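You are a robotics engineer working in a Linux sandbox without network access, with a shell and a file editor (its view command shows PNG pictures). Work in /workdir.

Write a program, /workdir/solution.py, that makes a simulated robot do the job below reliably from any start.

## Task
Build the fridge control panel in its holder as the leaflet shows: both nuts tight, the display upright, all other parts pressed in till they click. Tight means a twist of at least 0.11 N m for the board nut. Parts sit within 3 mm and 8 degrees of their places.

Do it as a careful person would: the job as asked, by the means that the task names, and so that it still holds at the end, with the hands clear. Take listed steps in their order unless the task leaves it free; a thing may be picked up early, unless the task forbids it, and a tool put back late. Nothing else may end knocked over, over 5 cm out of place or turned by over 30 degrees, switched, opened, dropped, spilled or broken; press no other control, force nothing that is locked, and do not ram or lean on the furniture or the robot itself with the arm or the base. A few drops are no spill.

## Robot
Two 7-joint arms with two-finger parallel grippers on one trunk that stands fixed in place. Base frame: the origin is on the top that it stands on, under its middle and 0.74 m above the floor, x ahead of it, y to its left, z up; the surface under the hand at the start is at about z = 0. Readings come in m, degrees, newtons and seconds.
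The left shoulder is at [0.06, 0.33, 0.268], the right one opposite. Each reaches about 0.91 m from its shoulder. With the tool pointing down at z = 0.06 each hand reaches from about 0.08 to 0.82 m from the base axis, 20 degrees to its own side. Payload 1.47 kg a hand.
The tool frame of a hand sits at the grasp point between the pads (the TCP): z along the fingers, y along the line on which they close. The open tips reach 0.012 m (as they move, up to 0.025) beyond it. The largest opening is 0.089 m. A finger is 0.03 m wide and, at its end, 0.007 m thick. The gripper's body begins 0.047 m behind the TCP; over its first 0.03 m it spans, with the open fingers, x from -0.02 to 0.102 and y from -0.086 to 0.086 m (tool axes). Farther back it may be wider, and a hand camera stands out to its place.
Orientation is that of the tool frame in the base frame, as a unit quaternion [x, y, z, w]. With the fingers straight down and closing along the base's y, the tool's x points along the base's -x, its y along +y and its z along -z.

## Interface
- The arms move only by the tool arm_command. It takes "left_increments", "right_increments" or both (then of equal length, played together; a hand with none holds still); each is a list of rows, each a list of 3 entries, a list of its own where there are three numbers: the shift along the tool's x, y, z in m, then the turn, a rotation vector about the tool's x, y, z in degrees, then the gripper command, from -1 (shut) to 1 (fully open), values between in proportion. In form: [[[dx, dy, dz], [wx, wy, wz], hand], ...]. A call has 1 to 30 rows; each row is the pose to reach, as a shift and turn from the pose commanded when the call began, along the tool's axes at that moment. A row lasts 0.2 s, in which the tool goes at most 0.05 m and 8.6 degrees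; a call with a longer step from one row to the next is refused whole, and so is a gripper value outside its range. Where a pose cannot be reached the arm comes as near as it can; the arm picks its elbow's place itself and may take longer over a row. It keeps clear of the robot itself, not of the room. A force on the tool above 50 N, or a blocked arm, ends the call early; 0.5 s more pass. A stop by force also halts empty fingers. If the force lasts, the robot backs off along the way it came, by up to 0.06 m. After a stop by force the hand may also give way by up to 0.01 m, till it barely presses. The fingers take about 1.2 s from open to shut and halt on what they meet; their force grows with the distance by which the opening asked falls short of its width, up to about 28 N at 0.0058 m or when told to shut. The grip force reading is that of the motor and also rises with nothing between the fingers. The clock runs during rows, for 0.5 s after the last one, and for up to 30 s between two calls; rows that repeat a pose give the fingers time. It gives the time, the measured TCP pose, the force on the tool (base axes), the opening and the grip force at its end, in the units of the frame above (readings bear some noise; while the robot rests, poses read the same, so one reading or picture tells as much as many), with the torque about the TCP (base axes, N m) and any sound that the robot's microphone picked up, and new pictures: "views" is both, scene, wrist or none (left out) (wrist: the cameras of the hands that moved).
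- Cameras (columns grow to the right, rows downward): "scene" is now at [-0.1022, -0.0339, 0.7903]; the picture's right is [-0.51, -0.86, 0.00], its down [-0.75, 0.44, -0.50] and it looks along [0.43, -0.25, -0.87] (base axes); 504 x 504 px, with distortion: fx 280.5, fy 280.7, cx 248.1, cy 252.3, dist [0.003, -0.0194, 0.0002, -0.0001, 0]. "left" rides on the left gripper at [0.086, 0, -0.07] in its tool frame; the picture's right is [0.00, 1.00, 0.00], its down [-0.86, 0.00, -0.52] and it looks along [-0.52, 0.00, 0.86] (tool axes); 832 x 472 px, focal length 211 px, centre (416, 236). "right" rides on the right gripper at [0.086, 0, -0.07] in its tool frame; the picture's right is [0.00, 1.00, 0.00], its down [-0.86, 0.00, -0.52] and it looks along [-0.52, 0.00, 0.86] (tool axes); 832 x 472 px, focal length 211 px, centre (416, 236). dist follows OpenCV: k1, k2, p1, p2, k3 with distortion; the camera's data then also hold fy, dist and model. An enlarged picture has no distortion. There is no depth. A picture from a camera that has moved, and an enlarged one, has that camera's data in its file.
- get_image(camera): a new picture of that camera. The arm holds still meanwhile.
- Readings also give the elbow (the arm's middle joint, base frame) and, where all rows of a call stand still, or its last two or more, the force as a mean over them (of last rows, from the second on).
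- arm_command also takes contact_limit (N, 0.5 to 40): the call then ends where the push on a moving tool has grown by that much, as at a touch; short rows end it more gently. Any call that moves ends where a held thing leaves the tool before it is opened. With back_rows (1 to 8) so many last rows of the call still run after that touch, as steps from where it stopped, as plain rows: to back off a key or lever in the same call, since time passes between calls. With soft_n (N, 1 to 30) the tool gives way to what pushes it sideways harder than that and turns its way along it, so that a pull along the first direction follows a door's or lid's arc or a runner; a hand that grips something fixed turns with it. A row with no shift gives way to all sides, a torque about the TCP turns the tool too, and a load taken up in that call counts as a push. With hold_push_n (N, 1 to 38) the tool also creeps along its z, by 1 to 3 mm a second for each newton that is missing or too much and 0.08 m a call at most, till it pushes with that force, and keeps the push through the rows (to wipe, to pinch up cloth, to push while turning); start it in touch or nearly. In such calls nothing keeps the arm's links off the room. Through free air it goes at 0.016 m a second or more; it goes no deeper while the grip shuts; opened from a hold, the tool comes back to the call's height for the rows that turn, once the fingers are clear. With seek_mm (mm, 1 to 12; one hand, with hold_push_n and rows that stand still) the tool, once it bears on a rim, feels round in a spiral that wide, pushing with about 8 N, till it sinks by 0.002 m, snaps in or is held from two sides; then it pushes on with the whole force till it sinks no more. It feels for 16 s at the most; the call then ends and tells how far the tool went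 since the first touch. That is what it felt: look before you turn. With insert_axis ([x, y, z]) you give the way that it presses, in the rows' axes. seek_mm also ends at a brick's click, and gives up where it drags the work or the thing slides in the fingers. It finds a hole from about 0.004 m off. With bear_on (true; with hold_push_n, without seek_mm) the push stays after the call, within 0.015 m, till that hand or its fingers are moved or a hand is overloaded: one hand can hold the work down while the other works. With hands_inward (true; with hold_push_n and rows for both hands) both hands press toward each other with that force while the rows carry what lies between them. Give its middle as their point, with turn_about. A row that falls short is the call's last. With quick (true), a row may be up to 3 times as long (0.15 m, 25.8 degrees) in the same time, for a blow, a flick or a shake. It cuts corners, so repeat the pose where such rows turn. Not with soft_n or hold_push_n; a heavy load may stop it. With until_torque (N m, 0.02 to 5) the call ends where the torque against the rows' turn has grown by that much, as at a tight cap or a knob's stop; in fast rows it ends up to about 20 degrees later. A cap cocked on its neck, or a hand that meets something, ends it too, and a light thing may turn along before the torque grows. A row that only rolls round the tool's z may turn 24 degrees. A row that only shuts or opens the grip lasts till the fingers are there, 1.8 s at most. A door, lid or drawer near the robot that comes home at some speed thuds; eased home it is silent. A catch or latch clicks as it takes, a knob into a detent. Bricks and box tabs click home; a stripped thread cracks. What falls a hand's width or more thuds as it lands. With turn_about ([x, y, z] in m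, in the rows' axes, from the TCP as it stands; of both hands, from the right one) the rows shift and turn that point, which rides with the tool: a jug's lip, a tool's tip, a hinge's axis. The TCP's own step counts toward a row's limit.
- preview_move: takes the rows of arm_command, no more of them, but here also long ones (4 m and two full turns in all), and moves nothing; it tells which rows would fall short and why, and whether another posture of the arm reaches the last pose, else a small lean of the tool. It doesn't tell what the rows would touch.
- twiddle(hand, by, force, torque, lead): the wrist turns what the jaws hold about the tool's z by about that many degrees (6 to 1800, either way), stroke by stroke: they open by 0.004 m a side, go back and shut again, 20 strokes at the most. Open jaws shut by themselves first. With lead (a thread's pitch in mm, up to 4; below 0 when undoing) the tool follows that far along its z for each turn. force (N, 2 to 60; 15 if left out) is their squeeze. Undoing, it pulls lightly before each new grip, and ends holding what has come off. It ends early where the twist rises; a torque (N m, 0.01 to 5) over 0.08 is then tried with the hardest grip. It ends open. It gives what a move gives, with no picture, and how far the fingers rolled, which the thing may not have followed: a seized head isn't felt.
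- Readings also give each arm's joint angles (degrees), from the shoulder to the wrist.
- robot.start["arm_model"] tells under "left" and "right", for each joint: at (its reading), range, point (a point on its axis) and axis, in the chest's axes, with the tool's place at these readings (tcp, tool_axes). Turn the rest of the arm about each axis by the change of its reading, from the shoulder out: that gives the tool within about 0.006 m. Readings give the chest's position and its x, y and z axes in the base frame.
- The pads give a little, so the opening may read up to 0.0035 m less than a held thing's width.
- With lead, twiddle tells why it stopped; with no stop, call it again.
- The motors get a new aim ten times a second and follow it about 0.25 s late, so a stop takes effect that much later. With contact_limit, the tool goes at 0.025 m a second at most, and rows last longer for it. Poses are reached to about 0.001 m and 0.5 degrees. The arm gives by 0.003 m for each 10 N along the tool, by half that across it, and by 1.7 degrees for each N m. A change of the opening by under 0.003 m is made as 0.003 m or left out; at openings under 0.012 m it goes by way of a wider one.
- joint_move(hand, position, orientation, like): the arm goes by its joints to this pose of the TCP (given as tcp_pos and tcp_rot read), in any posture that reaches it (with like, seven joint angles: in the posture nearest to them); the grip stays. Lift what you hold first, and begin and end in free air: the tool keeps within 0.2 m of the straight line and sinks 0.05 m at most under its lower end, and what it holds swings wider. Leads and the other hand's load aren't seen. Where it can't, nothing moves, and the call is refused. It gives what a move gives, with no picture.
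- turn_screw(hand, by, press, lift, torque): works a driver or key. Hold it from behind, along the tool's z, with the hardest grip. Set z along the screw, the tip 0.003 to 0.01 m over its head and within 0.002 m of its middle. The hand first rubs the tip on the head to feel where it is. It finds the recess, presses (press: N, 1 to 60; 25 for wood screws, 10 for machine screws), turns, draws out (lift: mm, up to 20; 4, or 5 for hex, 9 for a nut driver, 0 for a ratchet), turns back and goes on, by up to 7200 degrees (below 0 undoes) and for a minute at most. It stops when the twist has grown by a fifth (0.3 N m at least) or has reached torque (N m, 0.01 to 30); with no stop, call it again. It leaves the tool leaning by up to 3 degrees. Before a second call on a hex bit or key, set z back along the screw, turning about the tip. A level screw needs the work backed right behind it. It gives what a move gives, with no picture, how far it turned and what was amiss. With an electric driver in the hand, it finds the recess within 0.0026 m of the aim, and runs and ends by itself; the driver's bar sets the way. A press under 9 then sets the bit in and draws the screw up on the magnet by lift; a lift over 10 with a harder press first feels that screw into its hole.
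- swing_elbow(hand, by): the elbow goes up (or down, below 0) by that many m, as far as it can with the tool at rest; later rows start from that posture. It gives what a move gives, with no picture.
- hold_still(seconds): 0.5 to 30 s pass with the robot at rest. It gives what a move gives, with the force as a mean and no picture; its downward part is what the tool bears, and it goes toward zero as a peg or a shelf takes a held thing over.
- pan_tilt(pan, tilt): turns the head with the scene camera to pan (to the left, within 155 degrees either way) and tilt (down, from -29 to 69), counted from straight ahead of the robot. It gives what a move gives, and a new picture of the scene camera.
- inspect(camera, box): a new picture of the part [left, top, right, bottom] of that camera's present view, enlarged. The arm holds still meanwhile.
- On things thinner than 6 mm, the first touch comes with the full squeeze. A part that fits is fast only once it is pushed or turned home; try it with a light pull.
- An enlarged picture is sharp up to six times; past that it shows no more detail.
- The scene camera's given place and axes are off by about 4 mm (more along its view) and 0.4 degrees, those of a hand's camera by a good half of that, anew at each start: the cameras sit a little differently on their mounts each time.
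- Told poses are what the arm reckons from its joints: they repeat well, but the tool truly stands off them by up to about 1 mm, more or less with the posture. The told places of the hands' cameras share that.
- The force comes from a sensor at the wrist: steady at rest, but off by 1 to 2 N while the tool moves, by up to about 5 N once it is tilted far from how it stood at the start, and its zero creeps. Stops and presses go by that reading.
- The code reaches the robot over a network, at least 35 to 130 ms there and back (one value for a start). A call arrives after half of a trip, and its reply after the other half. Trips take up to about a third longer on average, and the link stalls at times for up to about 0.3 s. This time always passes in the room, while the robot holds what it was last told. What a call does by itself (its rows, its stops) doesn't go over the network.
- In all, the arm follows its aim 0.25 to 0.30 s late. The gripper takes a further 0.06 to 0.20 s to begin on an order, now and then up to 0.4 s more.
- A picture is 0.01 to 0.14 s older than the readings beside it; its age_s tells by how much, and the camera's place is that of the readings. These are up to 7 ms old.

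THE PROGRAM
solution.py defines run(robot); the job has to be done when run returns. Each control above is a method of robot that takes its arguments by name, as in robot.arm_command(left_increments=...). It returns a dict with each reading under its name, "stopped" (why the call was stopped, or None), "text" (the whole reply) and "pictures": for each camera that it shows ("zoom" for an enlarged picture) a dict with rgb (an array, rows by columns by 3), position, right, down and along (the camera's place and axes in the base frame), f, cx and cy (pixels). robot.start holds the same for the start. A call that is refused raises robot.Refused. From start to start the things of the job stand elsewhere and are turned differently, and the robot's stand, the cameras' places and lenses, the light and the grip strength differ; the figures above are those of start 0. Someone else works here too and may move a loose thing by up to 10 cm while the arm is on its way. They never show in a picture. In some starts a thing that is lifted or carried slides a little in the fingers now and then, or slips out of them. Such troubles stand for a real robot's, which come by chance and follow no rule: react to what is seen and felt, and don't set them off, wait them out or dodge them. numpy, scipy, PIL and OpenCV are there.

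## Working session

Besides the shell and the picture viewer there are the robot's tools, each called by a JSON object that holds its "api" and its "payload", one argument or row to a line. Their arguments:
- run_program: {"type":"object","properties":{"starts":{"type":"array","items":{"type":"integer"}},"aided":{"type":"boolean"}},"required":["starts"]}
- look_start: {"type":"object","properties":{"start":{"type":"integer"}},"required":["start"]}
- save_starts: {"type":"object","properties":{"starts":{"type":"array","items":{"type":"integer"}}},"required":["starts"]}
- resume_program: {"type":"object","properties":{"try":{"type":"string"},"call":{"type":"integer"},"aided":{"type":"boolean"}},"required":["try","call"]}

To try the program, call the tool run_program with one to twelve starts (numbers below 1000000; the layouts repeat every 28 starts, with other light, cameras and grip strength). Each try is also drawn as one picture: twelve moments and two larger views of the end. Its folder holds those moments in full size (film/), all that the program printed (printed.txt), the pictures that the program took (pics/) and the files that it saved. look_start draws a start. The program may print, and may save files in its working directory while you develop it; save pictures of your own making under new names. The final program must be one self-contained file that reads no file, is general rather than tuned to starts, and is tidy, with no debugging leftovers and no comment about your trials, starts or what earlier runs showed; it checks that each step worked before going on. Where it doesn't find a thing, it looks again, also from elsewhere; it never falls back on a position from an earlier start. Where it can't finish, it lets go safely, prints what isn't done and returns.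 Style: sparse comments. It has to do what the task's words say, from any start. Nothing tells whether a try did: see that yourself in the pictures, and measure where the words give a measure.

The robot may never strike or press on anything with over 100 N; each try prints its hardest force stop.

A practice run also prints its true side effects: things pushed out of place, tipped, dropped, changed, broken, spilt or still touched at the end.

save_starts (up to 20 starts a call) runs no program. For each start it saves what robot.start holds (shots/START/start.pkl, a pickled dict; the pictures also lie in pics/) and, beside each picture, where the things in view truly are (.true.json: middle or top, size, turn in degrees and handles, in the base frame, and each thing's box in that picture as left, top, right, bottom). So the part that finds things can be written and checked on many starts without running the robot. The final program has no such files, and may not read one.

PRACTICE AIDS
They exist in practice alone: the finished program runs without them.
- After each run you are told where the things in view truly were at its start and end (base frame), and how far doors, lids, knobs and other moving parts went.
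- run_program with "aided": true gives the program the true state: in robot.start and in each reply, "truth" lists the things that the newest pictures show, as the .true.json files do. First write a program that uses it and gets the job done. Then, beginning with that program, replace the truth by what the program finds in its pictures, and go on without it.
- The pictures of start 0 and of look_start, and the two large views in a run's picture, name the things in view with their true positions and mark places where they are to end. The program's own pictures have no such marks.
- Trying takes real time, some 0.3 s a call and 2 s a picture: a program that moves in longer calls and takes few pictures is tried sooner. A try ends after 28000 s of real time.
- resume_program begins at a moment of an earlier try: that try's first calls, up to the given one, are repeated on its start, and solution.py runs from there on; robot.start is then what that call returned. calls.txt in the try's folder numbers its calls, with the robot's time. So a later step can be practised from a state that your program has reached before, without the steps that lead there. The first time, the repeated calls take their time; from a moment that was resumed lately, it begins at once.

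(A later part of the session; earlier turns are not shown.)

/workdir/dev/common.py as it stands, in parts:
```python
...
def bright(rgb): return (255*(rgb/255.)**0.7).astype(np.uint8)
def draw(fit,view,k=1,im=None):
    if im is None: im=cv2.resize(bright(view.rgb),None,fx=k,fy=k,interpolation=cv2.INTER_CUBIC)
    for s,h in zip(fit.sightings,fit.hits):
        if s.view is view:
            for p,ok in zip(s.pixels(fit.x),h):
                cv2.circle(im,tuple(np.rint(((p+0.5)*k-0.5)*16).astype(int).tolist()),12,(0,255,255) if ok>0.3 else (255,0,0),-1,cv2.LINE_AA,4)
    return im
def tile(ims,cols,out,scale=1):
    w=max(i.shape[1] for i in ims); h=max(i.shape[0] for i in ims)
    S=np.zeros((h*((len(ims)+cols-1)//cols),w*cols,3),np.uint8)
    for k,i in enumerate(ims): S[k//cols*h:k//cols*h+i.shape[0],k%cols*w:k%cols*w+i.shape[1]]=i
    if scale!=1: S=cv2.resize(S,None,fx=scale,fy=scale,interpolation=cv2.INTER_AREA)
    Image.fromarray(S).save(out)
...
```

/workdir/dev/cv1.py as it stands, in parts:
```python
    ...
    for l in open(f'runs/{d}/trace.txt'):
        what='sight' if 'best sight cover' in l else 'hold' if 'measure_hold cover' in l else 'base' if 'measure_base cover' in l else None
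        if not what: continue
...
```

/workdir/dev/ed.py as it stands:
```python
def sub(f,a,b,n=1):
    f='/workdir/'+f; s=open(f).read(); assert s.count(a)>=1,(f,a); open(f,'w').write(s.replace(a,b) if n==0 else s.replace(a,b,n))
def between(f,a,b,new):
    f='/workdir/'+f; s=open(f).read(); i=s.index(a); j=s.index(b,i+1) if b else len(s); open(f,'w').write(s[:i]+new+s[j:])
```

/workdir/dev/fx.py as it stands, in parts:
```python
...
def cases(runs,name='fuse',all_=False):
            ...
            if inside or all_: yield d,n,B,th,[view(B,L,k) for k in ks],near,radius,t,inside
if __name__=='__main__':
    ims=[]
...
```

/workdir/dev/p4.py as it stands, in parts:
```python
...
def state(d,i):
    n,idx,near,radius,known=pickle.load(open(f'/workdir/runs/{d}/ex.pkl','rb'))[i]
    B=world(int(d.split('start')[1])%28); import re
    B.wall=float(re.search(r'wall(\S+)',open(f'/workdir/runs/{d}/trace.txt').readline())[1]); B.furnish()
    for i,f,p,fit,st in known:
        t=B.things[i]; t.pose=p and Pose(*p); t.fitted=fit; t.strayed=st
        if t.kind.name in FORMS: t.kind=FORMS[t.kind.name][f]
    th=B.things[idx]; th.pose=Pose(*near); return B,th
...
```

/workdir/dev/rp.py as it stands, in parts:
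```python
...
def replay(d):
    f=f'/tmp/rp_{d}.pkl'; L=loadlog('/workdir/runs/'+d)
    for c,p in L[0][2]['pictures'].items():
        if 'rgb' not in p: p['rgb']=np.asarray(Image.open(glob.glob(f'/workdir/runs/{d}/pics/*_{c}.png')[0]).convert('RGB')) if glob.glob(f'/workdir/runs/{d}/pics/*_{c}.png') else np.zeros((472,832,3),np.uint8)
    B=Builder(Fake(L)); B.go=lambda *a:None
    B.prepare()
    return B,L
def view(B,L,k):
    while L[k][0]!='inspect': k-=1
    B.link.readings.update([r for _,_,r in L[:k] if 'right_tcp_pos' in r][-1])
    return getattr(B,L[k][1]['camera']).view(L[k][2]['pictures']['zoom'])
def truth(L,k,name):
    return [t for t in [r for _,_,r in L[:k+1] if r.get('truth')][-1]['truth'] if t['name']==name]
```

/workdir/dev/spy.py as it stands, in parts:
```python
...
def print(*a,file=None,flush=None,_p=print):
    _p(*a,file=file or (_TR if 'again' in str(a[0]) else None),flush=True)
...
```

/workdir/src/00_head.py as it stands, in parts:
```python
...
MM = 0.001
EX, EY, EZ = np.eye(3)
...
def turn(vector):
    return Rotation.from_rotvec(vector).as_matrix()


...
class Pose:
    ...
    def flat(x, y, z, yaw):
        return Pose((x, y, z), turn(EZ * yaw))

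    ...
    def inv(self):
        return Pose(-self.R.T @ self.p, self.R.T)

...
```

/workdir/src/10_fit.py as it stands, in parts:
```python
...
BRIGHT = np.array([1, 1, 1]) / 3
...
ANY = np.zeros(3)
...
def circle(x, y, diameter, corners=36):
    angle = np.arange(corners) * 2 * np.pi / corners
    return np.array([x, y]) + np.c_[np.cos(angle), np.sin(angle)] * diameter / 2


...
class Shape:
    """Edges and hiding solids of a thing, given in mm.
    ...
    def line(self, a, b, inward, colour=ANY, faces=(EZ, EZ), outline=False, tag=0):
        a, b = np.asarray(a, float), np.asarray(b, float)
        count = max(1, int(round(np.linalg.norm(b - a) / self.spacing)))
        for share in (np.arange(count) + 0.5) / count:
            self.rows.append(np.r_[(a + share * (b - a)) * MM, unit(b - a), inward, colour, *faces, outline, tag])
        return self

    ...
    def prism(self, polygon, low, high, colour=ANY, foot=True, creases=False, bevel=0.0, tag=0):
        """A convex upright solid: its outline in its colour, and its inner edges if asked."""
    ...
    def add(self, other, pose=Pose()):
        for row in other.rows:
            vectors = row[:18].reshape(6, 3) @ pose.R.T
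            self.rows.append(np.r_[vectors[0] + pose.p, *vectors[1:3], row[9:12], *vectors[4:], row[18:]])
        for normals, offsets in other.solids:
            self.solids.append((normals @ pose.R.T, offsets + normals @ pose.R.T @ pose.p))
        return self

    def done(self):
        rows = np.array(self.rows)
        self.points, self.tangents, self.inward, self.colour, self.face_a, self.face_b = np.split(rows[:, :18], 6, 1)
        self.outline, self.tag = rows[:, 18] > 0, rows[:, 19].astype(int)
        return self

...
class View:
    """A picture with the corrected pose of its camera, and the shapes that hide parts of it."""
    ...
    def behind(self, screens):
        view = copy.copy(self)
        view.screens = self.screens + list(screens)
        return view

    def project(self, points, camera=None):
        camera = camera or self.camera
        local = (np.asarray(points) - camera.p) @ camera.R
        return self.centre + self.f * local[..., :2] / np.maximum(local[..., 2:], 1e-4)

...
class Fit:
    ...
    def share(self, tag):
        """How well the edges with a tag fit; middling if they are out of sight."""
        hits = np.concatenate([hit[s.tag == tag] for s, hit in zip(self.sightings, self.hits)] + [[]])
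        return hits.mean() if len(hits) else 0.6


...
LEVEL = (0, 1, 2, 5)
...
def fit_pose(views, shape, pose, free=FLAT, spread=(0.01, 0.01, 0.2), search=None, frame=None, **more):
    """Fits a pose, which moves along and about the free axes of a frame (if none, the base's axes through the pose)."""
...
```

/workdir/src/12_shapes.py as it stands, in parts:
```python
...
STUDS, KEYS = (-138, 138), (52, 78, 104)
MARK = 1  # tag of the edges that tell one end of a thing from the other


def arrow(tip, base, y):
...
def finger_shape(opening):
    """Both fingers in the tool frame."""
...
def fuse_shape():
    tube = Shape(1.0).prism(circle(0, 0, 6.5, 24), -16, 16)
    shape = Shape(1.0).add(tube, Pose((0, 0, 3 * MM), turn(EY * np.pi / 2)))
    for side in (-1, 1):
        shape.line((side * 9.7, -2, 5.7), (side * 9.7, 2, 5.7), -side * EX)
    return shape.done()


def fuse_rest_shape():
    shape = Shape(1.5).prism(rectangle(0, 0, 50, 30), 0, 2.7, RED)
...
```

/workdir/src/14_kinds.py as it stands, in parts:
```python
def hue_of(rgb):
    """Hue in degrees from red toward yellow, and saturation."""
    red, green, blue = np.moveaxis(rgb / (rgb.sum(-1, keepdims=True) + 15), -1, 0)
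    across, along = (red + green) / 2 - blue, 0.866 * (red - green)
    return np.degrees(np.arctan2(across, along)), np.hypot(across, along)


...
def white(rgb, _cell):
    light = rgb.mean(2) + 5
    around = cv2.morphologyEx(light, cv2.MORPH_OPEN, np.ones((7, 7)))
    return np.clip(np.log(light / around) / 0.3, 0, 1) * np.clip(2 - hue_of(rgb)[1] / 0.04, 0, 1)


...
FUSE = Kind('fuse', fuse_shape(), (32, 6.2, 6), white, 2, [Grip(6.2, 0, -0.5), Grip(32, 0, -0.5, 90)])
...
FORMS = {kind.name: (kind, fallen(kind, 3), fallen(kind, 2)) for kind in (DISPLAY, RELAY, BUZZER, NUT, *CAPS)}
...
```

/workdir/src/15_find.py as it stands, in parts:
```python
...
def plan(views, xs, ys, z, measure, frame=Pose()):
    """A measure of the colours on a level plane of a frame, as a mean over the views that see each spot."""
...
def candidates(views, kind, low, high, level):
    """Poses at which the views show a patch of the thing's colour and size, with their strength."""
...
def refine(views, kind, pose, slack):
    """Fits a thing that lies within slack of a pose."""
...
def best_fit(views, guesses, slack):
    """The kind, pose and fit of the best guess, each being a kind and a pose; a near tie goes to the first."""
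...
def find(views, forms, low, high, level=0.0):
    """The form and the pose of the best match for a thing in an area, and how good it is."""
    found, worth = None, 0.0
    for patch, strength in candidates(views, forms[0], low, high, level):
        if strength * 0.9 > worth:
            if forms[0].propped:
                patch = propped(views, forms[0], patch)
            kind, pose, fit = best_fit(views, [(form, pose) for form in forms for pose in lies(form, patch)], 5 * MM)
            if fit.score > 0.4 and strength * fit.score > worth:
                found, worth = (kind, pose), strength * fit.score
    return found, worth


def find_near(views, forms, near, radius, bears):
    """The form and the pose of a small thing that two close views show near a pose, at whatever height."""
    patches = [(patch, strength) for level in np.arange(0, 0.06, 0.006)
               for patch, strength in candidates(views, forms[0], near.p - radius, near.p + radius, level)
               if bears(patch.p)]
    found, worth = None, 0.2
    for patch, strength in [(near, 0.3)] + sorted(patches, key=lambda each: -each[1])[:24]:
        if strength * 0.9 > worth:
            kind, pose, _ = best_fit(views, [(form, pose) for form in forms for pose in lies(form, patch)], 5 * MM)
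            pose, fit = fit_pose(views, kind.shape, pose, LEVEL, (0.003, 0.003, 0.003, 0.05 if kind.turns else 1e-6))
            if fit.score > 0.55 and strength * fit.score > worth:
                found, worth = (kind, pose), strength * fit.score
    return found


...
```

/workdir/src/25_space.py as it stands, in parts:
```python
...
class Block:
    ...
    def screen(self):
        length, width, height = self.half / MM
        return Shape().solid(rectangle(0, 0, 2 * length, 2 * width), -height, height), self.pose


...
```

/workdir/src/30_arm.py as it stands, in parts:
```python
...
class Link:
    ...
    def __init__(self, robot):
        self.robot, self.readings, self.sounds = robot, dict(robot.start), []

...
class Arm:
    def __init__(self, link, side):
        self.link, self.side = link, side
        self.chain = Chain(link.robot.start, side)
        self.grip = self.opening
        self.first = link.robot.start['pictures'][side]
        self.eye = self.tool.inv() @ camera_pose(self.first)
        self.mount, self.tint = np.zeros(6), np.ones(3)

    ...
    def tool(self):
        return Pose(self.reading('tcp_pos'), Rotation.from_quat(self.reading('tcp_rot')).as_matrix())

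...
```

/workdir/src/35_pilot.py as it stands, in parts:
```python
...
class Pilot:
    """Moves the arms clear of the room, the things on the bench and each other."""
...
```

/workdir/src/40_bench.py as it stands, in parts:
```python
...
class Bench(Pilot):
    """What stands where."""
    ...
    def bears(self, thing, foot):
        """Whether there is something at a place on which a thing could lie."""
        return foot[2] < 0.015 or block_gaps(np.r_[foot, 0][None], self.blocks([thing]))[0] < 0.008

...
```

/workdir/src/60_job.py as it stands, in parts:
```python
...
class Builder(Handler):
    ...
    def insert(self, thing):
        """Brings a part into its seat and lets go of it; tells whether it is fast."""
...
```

```bash
cd /workdir && cat > dev/fy.py <<'E'
from fx import *
import common, time, collections
G=common.__dict__
R=['037_start115','037_start144','037_start173','037_start202','037_start231','037_start260']
def pack(runs,neg=4):
    out=[];c=0
    for d,n,B,th,views,near,radius,t,inside in cases(runs,all_=True):
        if not inside:
            c+=1
            if c%neg: continue
        vs=[dict(rgb=v.rgb,cam=(v.camera.p,v.camera.R),f=v.f,centre=v.centre,tool=(v.tool.p,v.tool.R),tint=B.right.tint,scr=[(p.p,p.R) for _,p in v.screens],opening=B.right.opening) for v in views]
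        known=[(FORMS[o.kind.name].index(o.kind) if o.kind.name in FORMS else 0,o.pose and (o.pose.p,o.pose.R),o.fitted,o.strayed) for o in B.things]
        out.append((d,n,vs,known,(near.p,near.R),radius,t,bool(inside)))
    return out
def unpack(c):
    d,n,vs,known,near,radius,t,inside=c
    B=Bench.__new__(Bench); Pilot_init=Pilot.__init__; Pilot.__init__=lambda s,r:setattr(s,'left',None)
    Bench.__init__(B,None); Pilot.__init__=Pilot_init
    for o,(form,pose,fitted,strayed) in zip(B.things,known):
        o.kind=FORMS[o.kind.name][form] if o.kind.name in FORMS else o.kind; o.pose=pose and Pose(*pose); o.fitted=fitted; o.strayed=strayed
    views=[]
    for v in vs:
        w=View.__new__(View); w.rgb=v['rgb']; w.camera=w.told=Pose(*v['cam']); w.f=v['f']; w.centre=v['centre']; w.tool=Pose(*v['tool'])
        w.size=np.array(w.rgb.shape[1::-1]); w.image=cv2.GaussianBlur((w.rgb/v['tint']).astype(np.float32),(0,0),.8)
        w.screens=[(finger_shape(v['opening']),Pose(*p)) for p in v['scr'][:1]]; views.append(w)
    bases=[o for o in B.things if o.kind.long or o in (B.fuse,B.fuse_rest)]
    views=[v.behind([(o.kind.screen(1),o.pose) for o in B.known(bases)]) for v in views]
    return B,views,Pose(*near),radius,t,inside
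def load(): return pickle.load(open('/tmp/fuse_cases.pkl','rb'))
def evaluate(every=1,verbose=True):
    res=[]
    for c in load()[::every]:
        B,views,near,radius,t,inside=unpack(c)
        f=G['find_near'](views,[G['FUSE']],near,radius,lambda foot:B.bears(B.fuse,foot))
        e=None if f is None or t is None else (f[1]((0,0,.003))-t['centre'])*1e3
        ok=f is not None and e is not None and np.linalg.norm(e)<6
        res.append((c[0][9:],'+' if inside else '-','ok' if ok else 'none' if f is None else 'ghost'))
        if verbose and (not ok and (inside or f)): print(c[0][9:],c[1],radius,inside,res[-1][2],None if e is None else e.round(1))
    print(' '.join(f"{''.join(k)}:{v}" for k,v in sorted(collections.Counter(res).items())))
if __name__=='__main__':
    if sys.argv[1]=='pack': pickle.dump(pack(R),open('/tmp/fuse_cases.pkl','wb'))
    else: evaluate(int(sys.argv[1]))
E
grep -n "def view" -A8 src/30_arm.py; python dev/fy.py pack; ls -la /tmp/fuse_cases.pkl
```

```text
62:    def view(self, picture):
63-        tool = camera_pose(picture) @ self.eye.inv()
64-        screens = [(hand_screen(self.opening), tool), (Balls(self.chain.balls(self.joints[None])[0]), Pose())]
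65-        return View(picture, self.mount, self.tint, tool, screens + [block.screen() for block in STAND])
66-
67-    def enlarge(self, low, high):
68-        """A new picture that holds a box of the whole view."""
69-        size = np.array(self.first['rgb'].shape[1::-1])
70-        low, high = np.clip([low, high], 0, size)
-rw-r--r-- 1 agent agent 127440219 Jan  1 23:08 /tmp/fuse_cases.pkl
```

```bash
cd /workdir && sed -i 's/finger_shape(v\[/hand_screen(v[/' dev/fy.py && cat > dev/fz.py <<'E'
from fy import *
def strips(n):
    out=[]
    for a in np.arange(12)*np.pi/12:
        k=np.zeros((2*n+1,2*n+1),np.uint8); d=np.rint(n*np.array([np.cos(a),np.sin(a)])).astype(int)
        cv2.line(k,tuple((n-d).tolist()),tuple((n+d).tolist()),1); out.append(k)
    return out
K=strips(11)
def w1(rgb,cell):
    light=rgb.mean(2)+5
    around=np.max([cv2.morphologyEx(light,cv2.MORPH_OPEN,k) for k in K+[np.ones((7,7),np.uint8)]],0)
    return np.clip(np.log(light/around)/.3,0,1)*np.clip(2-hue_of(rgb)[1]/.04,0,1)
def w2(rgb,cell):
    light=np.log(rgb.mean(2)+5); ks=K+[np.ones((7,7),np.uint8)]
    a=np.max([cv2.morphologyEx(light,cv2.MORPH_OPEN,k) for k in ks],0); b=np.min([cv2.morphologyEx(light,cv2.MORPH_CLOSE,k) for k in ks],0)
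    return np.clip((b-a)/.2,0,1)*np.clip(2-hue_of(rgb)[1]/.04,0,1)
if __name__=='__main__':
  C=[c for c in load() if c[-1]]; ims=[[],[],[],[]]
  for c in [C[i] for i in (0,4,8,10,14,22,25,29,31)]:
    B,views,near,radius,t,inside=unpack(c); p=np.array(t['centre'])
    xs,ys=np.arange(p[0]-.05,p[0]+.05,.002),np.arange(p[1]-.05,p[1]+.05,.002)
    rgb=np.dstack([plan(views,xs,ys,p[2],lambda rgb,c:rgb[...,k]) for k in range(3)])
    ims[0].append(bright(np.clip(rgb/3,0,255)))
    for k,f in enumerate((white,w1,w2)): ims[k+1].append(np.dstack([(plan(views,xs,ys,p[2],f)*255).astype(np.uint8)]*3))
  tile([cv2.resize(i,(150,150),interpolation=cv2.INTER_NEAREST) for r in ims for i in r],9,'/tmp/s.png')
E
python dev/fz.py
```

```text
(no output)
```

View /tmp/s.png

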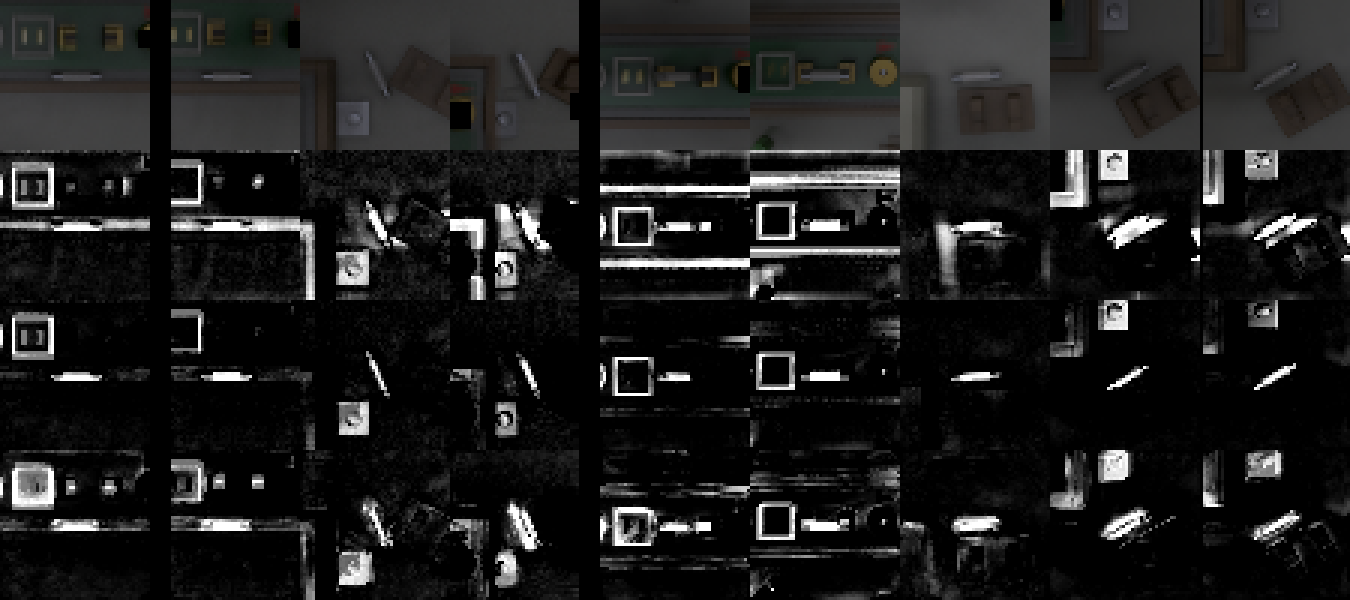

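```bash
cd /workdir && cat > /tmp/e.py <<'E'
import sys; sys.path.insert(0,'dev')
from ed import *
between('src/14_kinds.py','def white(rgb, _cell):','STANCES = (','''def white(rgb, _cell):
    """Grey spots that are lighter than what is round them, and not part of a long strip."""
    light = rgb.mean(2) + 5
    strips = [cv2.line(np.zeros((23, 23), np.uint8), (11 - x, 11 - y), (11 + x, 11 + y), 1)
              for x, y in np.rint(circle(0, 0, 22, 24)[:12]).astype(int).tolist()]
    around = np.max([cv2.morphologyEx(light, cv2.MORPH_OPEN, kernel) for kernel in [np.ones((7, 7)), *strips]], 0)
    return np.clip(np.log(light / around) / 0.3, 0, 1) * np.clip(2 - hue_of(rgb)[1] / 0.04, 0, 1)


''')
E
python /tmp/e.py; time python dev/fy.py 1
```

```text
115 634 0.09 True ghost [-0.4 -0.8 13.5]
144 508 0.09 True ghost [ 41.7 -39.9  14.3]
144 536 0.09 True ghost [  25.9 -128.2   30.3]
144 540 0.04 False ghost [ 56.2 -53.8  14.2]
144 551 0.09 True ghost [  13.7 -135.6   34.7]
144 565 0.09 True ghost [  1.3 -53.3  13. ]
144 584 0.04 False ghost [  1.6 -57.   21.7]
144 594 0.09 True ghost [  25.  -121.8   15.2]
144 626 0.04 False ghost [ 26.3 -42.5  47.1]
144 637 0.09 True ghost [  24.6 -123.7   22.2]
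144 676 0.04 False ghost [ 25.  -24.1  14.2]
173 511 0.09 True ghost [-27.3  51.7 -15.1]
173 525 0.09 True ghost [ 1.2  0.7 -6. ]
173 620 0.04 False ghost [  17.2 -106.2  -15.7]
202 487 0.09 True ghost [ -4.6  -6.7 -15.9]
231 778 0.09 True ghost [ 5.9  1.  -1.2]
231 796 0.04 False ghost [-126.3   -2.1   16.4]
231 833 0.09 False ghost [-102.   -72.5    6.8]
231 873 0.09 False ghost [-94.   33.6   1.7]
231 905 0.04 False ghost [-71.   -1.5  15.5]
260 625 0.09 True ghost [ 6.1  4.3 -4.4]
260 629 0.04 True ghost [ 5.8  4.5 -4. ]
260 643 0.04 True ghost [-28.7 -33.1  15.4]
260 655 0.04 True ghost [-28.6 -33.1  30.9]
260 715 0.09 True ghost [4.4 0.8 6.4]
260 767 0.09 False ghost [ -27.5 -101.1   11.4]
115+ghost:1 115+ok:7 115-none:3 144+ghost:6 144-ghost:4 173+ghost:2 173+ok:6 173-ghost:1 173-none:2 202+ghost:1 202+ok:2 231+ghost:1 231+ok:3 231-ghost:4 231-none:1 260+ghost:5 260+ok:3 260-ghost:1 260-none:1
real	0m30.199s
user	0m30.099s
sys	0m0.150s
```

```bash
cd /workdir && cat > dev/fw.py <<'E'
from fy import *
def variant(sign,dense):
    tube=Shape(1.0).prism(circle(0,0,6.5,24),-16,16)
    shape=Shape(1.0).add(tube,Pose((0,0,3*MM),turn(EY*np.pi/2)))
    shape.spacing=dense
    for side in (-1,1): shape.line((side*9.7,-2,5.7),(side*9.7,2,5.7),-side*EX,BRIGHT if sign else ANY)
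    shape.spacing=1.0
    shape.done(); shape.tag=np.where(np.abs(shape.tangents[:,0])<.5,np.where(np.abs(shape.points[:,0])>.012,2,3),0)
    return shape
FUSE.shape=variant(int(sys.argv[1]),float(sys.argv[2]))
T=[];Gh=[]
for c in load():
    B,views,near,radius,t,inside=unpack(c)
    patches=[(p,s) for level in np.arange(0,.06,.006) for p,s in candidates(views,FUSE,near.p-radius,near.p+radius,level) if B.bears(B.fuse,p.p)]
    best=None
    for p,s in sorted(patches,key=lambda e:-e[1])[:14]:
        kind,pose,_=best_fit(views,[(FUSE,p)],5*MM)
        pose,fit=fit_pose(views,FUSE.shape,pose,LEVEL,(.003,.003,.003,.05))
        e=np.linalg.norm(pose((0,0,.003))-t['centre'])*1e3 if t else 99
        row=(s,fit.score,fit.share(2),fit.share(3),fit.count,e,int(c[0][9:]),c[1])
        if e>15: Gh.append(row)
        elif best is None or row[0]*row[1]*(row[2]+row[3])>best[0]*best[1]*(best[2]+best[3]): best=row
    if inside: T.append(best or (0,0,0,0,0,99,int(c[0][9:]),c[1]))
np.set_printoptions(precision=2,suppress=True)
T,Gh=np.array(T),np.array(Gh); print(T if len(sys.argv)>3 else ''); Gh=Gh[Gh[:,1]>.5]; print(Gh[np.argsort(-Gh[:,0]*Gh[:,1]*(Gh[:,2]+Gh[:,3]))[:10]]); print(np.median(T,0),(T[:,5]<4).sum())
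E
python dev/fw.py 1 0.4 v
```

```text
[[  0.72   0.55   0.81   0.55 216.     5.82 115.   605.  ]
 [  0.65   0.66   0.74   0.54 216.     4.77 115.   620.  ]
 [  0.74   0.57   0.76   0.48 216.     5.43 115.   634.  ]
 [  0.66   0.63   0.68   0.58 216.     3.46 115.   664.  ]
 [  0.72   0.56   0.72   0.59 216.     6.29 115.   690.  ]
 [  0.79   0.65   0.66   0.65 214.     3.21 115.   708.  ]
 [  0.75   0.62   0.79   0.58 216.     2.95 115.   749.  ]
 [  0.67   0.68   0.84   0.62 216.     5.44 115.   777.  ]
 [  0.39   0.56   0.75   0.4  216.     1.75 144.   508.  ]
 [  0.45   0.62   0.77   0.44 216.     1.64 144.   536.  ]
 [  0.42   0.56   0.45   0.32 167.     4.49 144.   551.  ]
 [  0.45   0.64   0.78   0.54 216.     1.59 144.   565.  ]
 [  0.48   0.57   0.55   0.49 216.     1.73 144.   594.  ]
 [  0.46   0.54   0.7    0.4  216.     2.27 144.   637.  ]
 [  0.54   0.73   0.73   0.45 216.     2.24 173.   511.  ]
 [  0.56   0.64   0.67   0.54 216.    10.78 173.   515.  ]
 [  0.51   0.71   0.71   0.37 216.     2.33 173.   525.  ]
 [  0.57   0.6    0.41   0.4  216.     3.58 173.   539.  ]
 [  0.54   0.67   0.6    0.52 216.     6.09 173.   543.  ]
 [  0.59   0.67   0.67   0.47 216.     2.22 173.   565.  ]
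 [  0.59   0.61   0.34   0.88 216.     5.09 173.   569.  ]
 [  0.58   0.64   0.68   0.52 216.     9.56 173.   579.  ]
 [  0.68   0.83   0.82   0.55 216.     0.85 202.   456.  ]
 [  0.76   0.9    0.89   0.64 216.     0.21 202.   487.  ]
 [  0.88   0.74   0.94   0.79 216.     1.83 202.   491.  ]
 [  0.67   0.59   0.51   0.25 216.     5.52 231.   749.  ]
 [  0.58   0.53   0.42   0.18 216.     6.16 231.   778.  ]
 [  0.58   0.62   0.58   0.86 216.     1.74 231.   859.  ]
 [  0.59   0.67   0.76   0.88 216.     2.18 231.   887.  ]
 [  0.44   0.55   0.37   0.09 216.     9.61 260.   625.  ]
 [  0.53   0.61   0.25   0.04 216.     9.02 260.   629.  ]
 [  0.47   0.44   0.14   0.1  216.    12.37 260.   643.  ]
 [  0.45   0.55   0.56   0.57 216.     0.55 260.   655.  ]
 [  0.49   0.63   0.36   0.14 216.     5.96 260.   701.  ]
 [  0.47   0.58   0.4    0.01 216.     8.32 260.   715.  ]
 [  0.58   0.71   0.77   0.73 216.     0.57 260.   719.  ]
 [  0.6    0.77   0.94   0.72 216.     2.29 260.   740.  ]]
[[  0.79   0.75   0.72   0.3  216.    23.4  202.   487.  ]
 [  0.88   0.75   0.6    0.28 216.    15.51 202.   487.  ]
 [  0.76   0.74   0.73   0.27 216.    24.64 202.   487.  ]
 [  0.58   0.64   0.81   0.33 216.   134.21 144.   536.  ]
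 [  0.47   0.62   0.89   0.5  216.    39.6  173.   525.  ]
 [  0.56   0.6    0.68   0.51 195.    84.58 202.   456.  ]
 [  0.55   0.58   0.41   0.74 216.    38.51 173.   511.  ]
 [  0.51   0.58   0.58   0.66 216.    49.19 202.   456.  ]
 [  0.49   0.63   0.66   0.52 216.    37.86 115.   605.  ]
 [  0.72   0.63   0.52   0.27 216.    30.57 202.   487.  ]]
[  0.58   0.62   0.68   0.52 216.     3.46 173.   625.  ] 20
```

```bash
cd /workdir && sed -i 's/best_fit(views,\[(FUSE,p)\],5\*MM)/best_fit(views,[(FUSE,p)],9*MM)/' dev/fw.py && sed -i 's/\[:10\]); print(np.median/[:0]); print(np.median/' dev/fw.py && (python dev/fw.py 0 1 | tail -1; python dev/fw.py 1 1 | tail -1) & cd /workdir; sleep 1; (python dev/fw.py 0 0.3 | tail -1 | sed 's/^/u.3 /'; python dev/fw.py 1 0.3 v | tail -40 | cut -c1-70 | sed 's/^/s.3 /' | tail -14); wait
```

```text
[  0.58   0.66   0.66   0.63 192.     4.51 173.   625.  ] 18
u.3 [  0.58   0.66   0.64   0.8  228.     4.26 173.   625.  ] 17
[  0.58   0.65   0.66   0.43 192.     5.23 173.   625.  ] 16
s.3  [  0.49   0.57   0.28   0.1  228.     7.94 260.   715.  ]
s.3  [  0.58   0.71   0.77   0.72 228.     0.55 260.   719.  ]
s.3  [  0.6    0.76   0.94   0.72 228.     2.27 260.   740.  ]]
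s.3 [[  0.76   0.73   0.76   0.28 228.    24.52 202.   487.  ]
s.3  [  0.79   0.72   0.72   0.28 228.    23.59 202.   487.  ]
s.3  [  0.88   0.73   0.6    0.28 228.    15.69 202.   487.  ]
s.3  [  0.62   0.63   0.54   0.64 228.    15.47 173.   515.  ]
s.3  [  0.47   0.61   0.89   0.5  228.    39.6  173.   525.  ]
s.3  [  0.56   0.59   0.68   0.51 207.    84.51 202.   456.  ]
s.3  [  0.55   0.58   0.45   0.74 228.    38.38 173.   511.  ]
s.3  [  0.72   0.62   0.53   0.27 228.    30.5  202.   487.  ]
s.3  [  0.63   0.61   0.56   0.37 228.   126.72 144.   536.  ]
s.3  [  0.56   0.56   0.52   0.62 228.    27.13 173.   579.  ]]
s.3 [  0.58   0.61   0.66   0.5  228.     3.86 173.   625.  ] 19
```

```bash
cd /workdir && cat > dev/fv.py <<'E'
from fy import *
ims=[]
for c in load():
    if (int(c[0][9:]),c[1]) not in ((260,625),(260,629),(260,643),(260,715),(231,749),(231,778),(115,690),(115,605)): continue
    B,views,near,radius,t,inside=unpack(c)
    tp=np.array(t['centre'])
    patches=[(p,s) for level in np.arange(0,.06,.006) for p,s in candidates(views,FUSE,near.p-radius,near.p+radius,level) if B.bears(B.fuse,p.p) and np.linalg.norm(p.p-tp)<.015]
    p,s=min(patches,key=lambda e:abs(e[0].p[2]-tp[2]+.003))
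    kind,pose,f0=best_fit(views,[(FUSE,p)],5*MM)
    pose2,fit=fit_pose(views,FUSE.shape,pose,LEVEL,(.003,.003,.003,.05))
    print(c[0][9:],c[1],[(round(q.p[2]*1e3),round(float(z),2)) for q,z in patches],((p((0,0,.003))-tp)*1e3).round(1),round(np.degrees(p.yaw)-t['yaw'])%180,((pose((0,0,.003))-tp)*1e3).round(1),round(f0.score,2),((pose2((0,0,.003))-tp)*1e3).round(1),round(fit.score,2))
    for v in views:
        cc=v.project(tp); s=0.024*v.f/np.linalg.norm(v.camera.p-tp); k=3
        im=draw(fit,v,k); M=np.array([[130/s/k,0,130-130/s*cc[0]],[0,130/s/k,130-130/s*cc[1]]]); im=cv2.warpAffine(im,M,(260,260),flags=cv2.INTER_AREA)
        cv2.putText(im,f'{c[0][9:]}:{c[1]}',(2,12),0,.4,(255,255,0)); ims.append(im)
tile(ims,6,'/tmp/s.png')
E
python dev/fv.py
```

```text
115 605 [(12, 0.72), (18, 0.78), (24, 0.7), (30, 0.62)] [0.7 1.1 0. ] 0 [-0.5 -0.5  0. ] 0.58 [-0.8 -1.   2.3] 0.64
115 690 [(12, 0.72), (18, 0.75), (24, 0.77), (30, 0.62)] [0.3 0.8 0. ] 0 [-0.4 -0.4  0. ] 0.57 [-0.4 -0.4  0.1] 0.58
231 749 [(0, 0.67), (6, 0.63), (12, 0.54)] [0.3 1.5 0. ] 176 [4.2 0.6 0. ] 0.64 [ 4.9  0.6 -2.6] 0.64
231 778 [(0, 0.58), (6, 0.53), (12, 0.47)] [0.7 3.1 0. ] 176 [5.7 0.6 0. ] 0.6 [ 5.9  1.  -1.2] 0.58
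260 625 [(0, 0.5), (6, 0.48), (12, 0.44)] [1.5 1.4 0. ] 1 [5.8 3.2 0. ] 0.67 [ 6.1  4.3 -4.4] 0.67
260 629 [(0, 0.53), (6, 0.51), (12, 0.47)] [0.4 1.4 0. ] 1 [5.7 2.9 0. ] 0.5 [ 5.8  4.5 -4. ] 0.69
260 643 [(0, 0.56), (6, 0.51), (12, 0.47)] [ 0.3 -0.3  0. ] 1 [ 5.6  3.  -0. ] 0.52 [ 5.7  2.7 -1.6] 0.5
260 715 [(0, 0.47), (6, 0.49), (12, 0.43)] [0.6 1.  0. ] 1 [5.4 3.5 0. ] 0.63 [ 5.5  3.8 -0.5] 0.63
```

View /tmp/s.png

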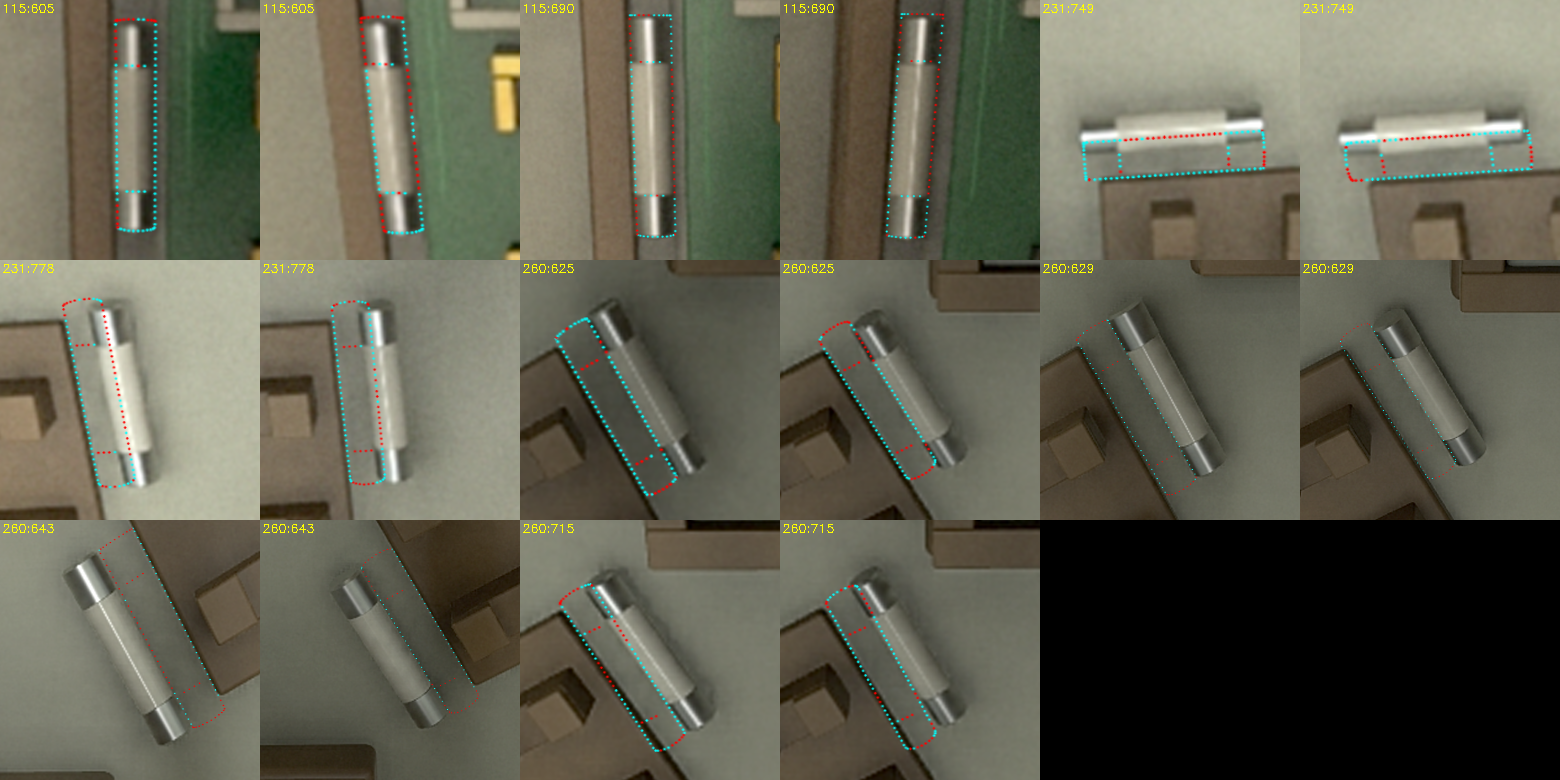

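```bash
cd /workdir && cat > /tmp/e.py <<'E'
import sys; sys.path.insert(0,'dev')
from ed import *
sub('src/12_shapes.py','''        shape.line((side * 9.7, -2, 5.7), (side * 9.7, 2, 5.7), -side * EX)
    return shape.done()
''','''        shape.line((side * 9.7, -2, 5.7), (side * 9.7, 2, 5.7), -side * EX)
    shape.done()
    shape.colour[np.abs(shape.points[:, 0]) < 9.5 * MM] = BRIGHT
    return shape
''')
E
python /tmp/e.py; python dev/fy.py 1; sed -i 's/^    return shape$/    shape.colour[np.abs(shape.points[:,0])<.0095]=BRIGHT; return shape/; s/9\*MM)/5*MM)/; s/\[:0\]); print/[:12]); print/' dev/fw.py; python dev/fw.py 0 1 v | cut -c1-66
```

```text
115 605 0.09 True ghost [ 1.1  0.7 -6. ]
115 634 0.09 True ghost [ -2.8   1.2 -13. ]
144 508 0.09 True ghost [ 41.7 -39.9  14.3]
144 536 0.09 True ghost [  23.5 -128.3   20.1]
144 540 0.04 False ghost [ 56.2 -53.8  14.3]
144 551 0.09 True ghost [  37.4 -130.1    0.5]
144 565 0.09 True ghost [  1.3 -53.3  12.9]
144 584 0.04 False ghost [  1.1 -54.1  14.8]
144 594 0.09 True none None
144 637 0.09 True ghost [ 56.4 -54.1  14.6]
144 676 0.04 False ghost [ 25.  -24.1  14.2]
173 511 0.09 True ghost [ -0.3   5.6 -32.2]
173 525 0.09 True ghost [  3.7   3.3 -28. ]
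173 539 0.09 True ghost [-27.9  55.4 -23.4]
231 753 0.04 False ghost [-102.7  -76.3   30.9]
231 796 0.04 False ghost [-126.3   -2.    16.2]
231 905 0.04 False ghost [-71.   -1.5  15.5]
260 701 0.09 True ghost [-15.5 -38.9  -0.7]
260 767 0.09 False ghost [  28.1 -103.2   18.1]
115+ghost:2 115+ok:6 115-none:3 144+ghost:5 144+none:1 144-ghost:3 144-none:1 173+ghost:3 173+ok:5 173-none:3 202+ok:3 231+ok:4 231-ghost:3 231-none:2 260+ghost:1 260+ok:7 260-ghost:1 260-none:1
[[  0.72   0.57   0.74   0.89 192.     6.18 115.   605.  ]
 [  0.65   0.63   0.76   0.81 192.     4.75 115.   620.  ]
 [  0.74   0.53   0.79   0.75 192.     5.75 115.   634.  ]
 [  0.66   0.61   0.66   0.84 192.     3.01 115.   664.  ]
 [  0.72   0.53   0.75   0.85 192.     3.53 115.   690.  ]
 [  0.79   0.63   0.75   0.78 190.     2.67 115.   708.  ]
 [  0.7    0.58   0.69   0.71 192.     0.33 115.   749.  ]
 [  0.67   0.6    0.85   0.84 192.     6.25 115.   777.  ]
 [  0.39   0.62   0.76   0.78 192.     1.77 144.   508.  ]
 [  0.45   0.41   0.39   0.48 192.     4.93 144.   536.  ]
 [  0.42   0.44   0.39   0.65 151.     5.59 144.   551.  ]
 [  0.47   0.51   0.63   0.61 192.     2.74 144.   565.  ]
 [  0.48   0.51   0.56   0.58 192.     1.56 144.   594.  ]
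 [  0.46   0.54   0.61   0.64 192.     1.96 144.   637.  ]
 [  0.49   0.67   0.89   0.5  192.     8.64 173.   511.  ]
 [  0.54   0.73   0.73   0.47 192.     2.62 173.   515.  ]
 [  0.53   0.67   0.6    0.51 192.     6.64 173.   525.  ]
 [  0.49   0.51   0.54   0.45 192.     8.24 173.   539.  ]
 [  0.54   0.62   0.65   0.65 192.     5.14 173.   543.  ]
 [  0.59   0.64   0.67   0.52 192.     2.36 173.   565.  ]
 [  0.51   0.55   0.6    0.58 192.    10.79 173.   569.  ]
 [  0.55   0.62   0.64   0.68 192.     2.11 173.   579.  ]
 [  0.68   0.87   0.8    0.71 192.     0.91 202.   456.  ]
 [  0.76   0.91   0.85   0.6  192.     1.3  202.   487.  ]
 [  0.88   0.73   0.96   0.8  192.     1.5  202.   491.  ]
 [  0.67   0.69   0.84   0.73 192.     2.59 231.   749.  ]
 [  0.58   0.66   0.89   0.79 192.     1.52 231.   778.  ]
 [  0.58   0.66   0.85   0.78 192.     0.86 231.   859.  ]
 [  0.59   0.63   0.74   0.92 192.     2.4  231.   887.  ]
 [  0.5    0.63   0.8    0.76 192.     0.93 260.   625.  ]
 [  0.53   0.84   0.65   0.63 192.     3.41 260.   629.  ]
 [  0.56   0.75   0.73   0.86 192.     2.44 260.   643.  ]
 [  0.45   0.62   0.72   0.71 192.     0.36 260.   655.  ]
 [  0.49   0.44   0.6    0.67 192.     1.24 260.   701.  ]
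 [  0.47   0.64   0.89   0.84 192.     2.61 260.   715.  ]
 [  0.58   0.7    0.77   0.83 192.     0.68 260.   719.  ]
 [  0.6    0.78   0.93   0.79 192.     2.3  260.   740.  ]]
[[  0.79   0.81   0.7    0.38 192.    22.3  202.   487.  ]
 [  0.88   0.78   0.59   0.36 192.    17.89 202.   487.  ]
 [  0.76   0.79   0.71   0.28 192.    24.29 202.   487.  ]
 [  0.91   0.56   0.61   0.28 192.    16.1  202.   491.  ]
 [  0.6    0.68   0.51   0.51 192.    15.03 115.   634.  ]
 [  0.53   0.61   0.71   0.52 192.    16.27 173.   579.  ]
 [  0.55   0.69   0.66   0.38 192.    32.67 173.   511.  ]
 [  0.64   0.56   0.71   0.4  192.   131.92 144.   536.  ]
 [  0.58   0.55   0.86   0.34 192.   179.19 260.   767.  ]
 [  0.58   0.57   0.81   0.33 192.   134.22 144.   536.  ]]
[  0.56   0.63   0.74   0.71 192.     2.59 173.   625.  ] 26
```

```bash
cd /workdir && cat > /tmp/e.py <<'E'
import sys; sys.path.insert(0,'dev')
from ed import *
sub('src/12_shapes.py','''(side * 9.7, 2, 5.7), -side * EX)''','''(side * 9.7, 2, 5.7), -side * EX, tag=BAND)''')
sub('src/12_shapes.py','''MARK = 1  # tag of the edges that tell one end of a thing from the other
''','''MARK = 1  # tag of the edges that tell one end of a thing from the other
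BAND = 2  # tag of the edges that tell the fuse from a pale strip
''')
sub('src/15_find.py','''        if strength * 0.9 > worth:
            kind, pose, _ = best_fit''','''        if strength > worth:
            kind, pose, _ = best_fit''')
sub('src/15_find.py','''            if fit.score > 0.55 and strength * fit.score > worth:
                found, worth = (kind, pose), strength * fit.score
    return found
''','''            score = fit.score * min(fit.share(BAND) / 0.6, 1.25)
            if score > 0.55 and strength * score > worth:
                found, worth = (kind, pose), strength * score
    return found
''')
E
python /tmp/e.py; sed -n 1,8p src/12_shapes.py; python dev/fy.py 1
```

```text
# ---------------------------------------------------------------- the things of the job
# Lengths are in mm; x runs along the panel, and z is 0 at a thing's foot.

STUDS, KEYS = (-138, 138), (52, 78, 104)
MARK = 1  # tag of the edges that tell one end of a thing from the other
BAND = 2  # tag of the edges that tell the fuse from a pale strip
115 605 0.09 True ghost [ 1.1  0.7 -6. ]
115 777 0.09 True ghost [-0.6  0.6 -6.2]
144 551 0.09 True none None
144 565 0.09 True none None
173 511 0.09 True ghost [ 0.3 -6.1 -6.1]
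173 525 0.09 True ghost [ 1.2  0.7 -6.5]
173 539 0.09 True none None
173 569 0.04 True none None
260 701 0.09 True none None
115+ghost:2 115+ok:6 115-none:3 144+none:2 144+ok:4 144-none:4 173+ghost:2 173+none:2 173+ok:4 173-none:3 202+ok:3 231+ok:4 231-none:5 260+none:1 260+ok:7 260-none:2
```

```bash
cd /workdir && cat > dev/fu.py <<'E'
from rp import *
import re
new=FUSE.shape; old=fuse_shape(); old.colour[:]=0
rows={}
for d in sorted(glob.glob('/workdir/runs/036_*'))[::2]+sorted(glob.glob('/workdir/runs/035_*'))[::3]:
    d=d.split('/')[-1]; B,L=replay(d)
    for l in open(f'/workdir/runs/{d}/trace.txt'):
        m=re.match(r'\s*(\d+) t\d+\s+(best sight|measure_hold|refine) fuse',l)
        if not m: continue
        k=int(m[1]); v=view(B,L,k); t=truth(L,k,'fuse')
        if not t: continue
        t=t[0]; p=Pose.flat(*t['centre'][:2],t['centre'][2]-.003,np.radians(t['yaw']))
        if m[2]=='best sight': v=v.behind([])
        out=[]
        for sh in (old,new):
            FUSE.shape=sh; q,f=refine([v],FUSE,p,3*MM); out+=[f.score,*(p.inv()(q.p)*1e3)[:2]]
        rows.setdefault(m[2],[]).append(out)
np.set_printoptions(precision=2,suppress=True)
for k,r in rows.items():
    r=np.array(r); print(k,len(r),'scores',r[:,[0,3]].mean(0),r[:,[0,3]].min(0),'diff mean',(r[:,4:]-r[:,1:3]).mean(0),'max',np.abs(r[:,4:]-r[:,1:3]).max(0),'rms old/new',np.sqrt((r[:,1:3]**2).mean(0)),np.sqrt((r[:,4:]**2).mean(0)))
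E
python dev/fu.py
```

```text
best sight 11 scores [0.94 0.94] [0.9  0.88] diff mean [-0.01 -0.  ] max [0.12 0.  ] rms old/new [0.81 0.63] [0.79 0.63]
measure_hold 20 scores [0.96 0.86] [0.84 0.67] diff mean [-0.01 -0.02] max [0.23 3.24] rms old/new [0.98 0.4 ] [0.96 0.75]
refine 34 scores [0.96 0.96] [0.83 0.83] diff mean [-0.  0.] max [0.03 0.  ] rms old/new [0.61 0.6 ] [0.61 0.6 ]
```

```bash
cd /workdir && sed -e 's/q,f=refine(\[v\],FUSE,p,3\*MM); out+=\[f.score,\*(p.inv()(q.p)\*1e3)\[:2\]\]/q,f=fit_between_pads(v,FUSE,Pose(p.p+v.tool.R[:,1]*((v.tool.p-p.p)@v.tool.R[:,1]),p.R),.3*MM,4*MM); out+=[f.score,*(p.inv()(q.p)*1e3)[[0,2]]]/; s/(best sight|measure_hold|refine)/(measure_hold)/' dev/fu.py > dev/fu2.py; echo "print(r)" >> dev/fu2.py; python dev/fu2.py
```

```text
measure_hold 20 scores [0.88 0.88] [0.67 0.67] diff mean [0. 0.] max [0. 0.] rms old/new [0.11 1.83] [0.11 1.83]
[[ 0.71  0.08 -1.62  0.71  0.08 -1.62]
 [ 0.98  0.1  -0.99  0.98  0.1  -0.99]
 [ 0.98  0.13 -0.68  0.98  0.13 -0.68]
 [ 0.96  0.13 -0.92  0.96  0.13 -0.92]
 [ 0.8   0.18 -0.32  0.8   0.18 -0.32]
 [ 0.96  0.19 -0.04  0.96  0.19 -0.04]
 [ 0.99  0.2  -0.79  0.99  0.2  -0.79]
 [ 0.97  0.13  0.64  0.97  0.13  0.64]
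 [ 0.74  0.05 -1.91  0.74  0.05 -1.91]
 [ 0.67  0.09 -1.52  0.67  0.09 -1.52]
 [ 0.98  0.13 -1.49  0.98  0.13 -1.49]
 [ 0.73  0.06 -1.91  0.73  0.06 -1.91]
 [ 0.79  0.   -3.3   0.79  0.   -3.3 ]
 [ 0.76 -0.06 -2.42  0.76 -0.06 -2.42]
 [ 0.98  0.06  0.43  0.98  0.06  0.43]
 [ 0.98  0.06 -0.48  0.98  0.06 -0.48]
 [ 0.95  0.07 -0.66  0.95  0.07 -0.66]
 [ 0.96  0.15 -1.32  0.96  0.15 -1.32]
 [ 0.79  0.03 -3.85  0.79  0.03 -3.85]
 [ 0.85  0.07 -3.9   0.85  0.07 -3.9 ]]
```

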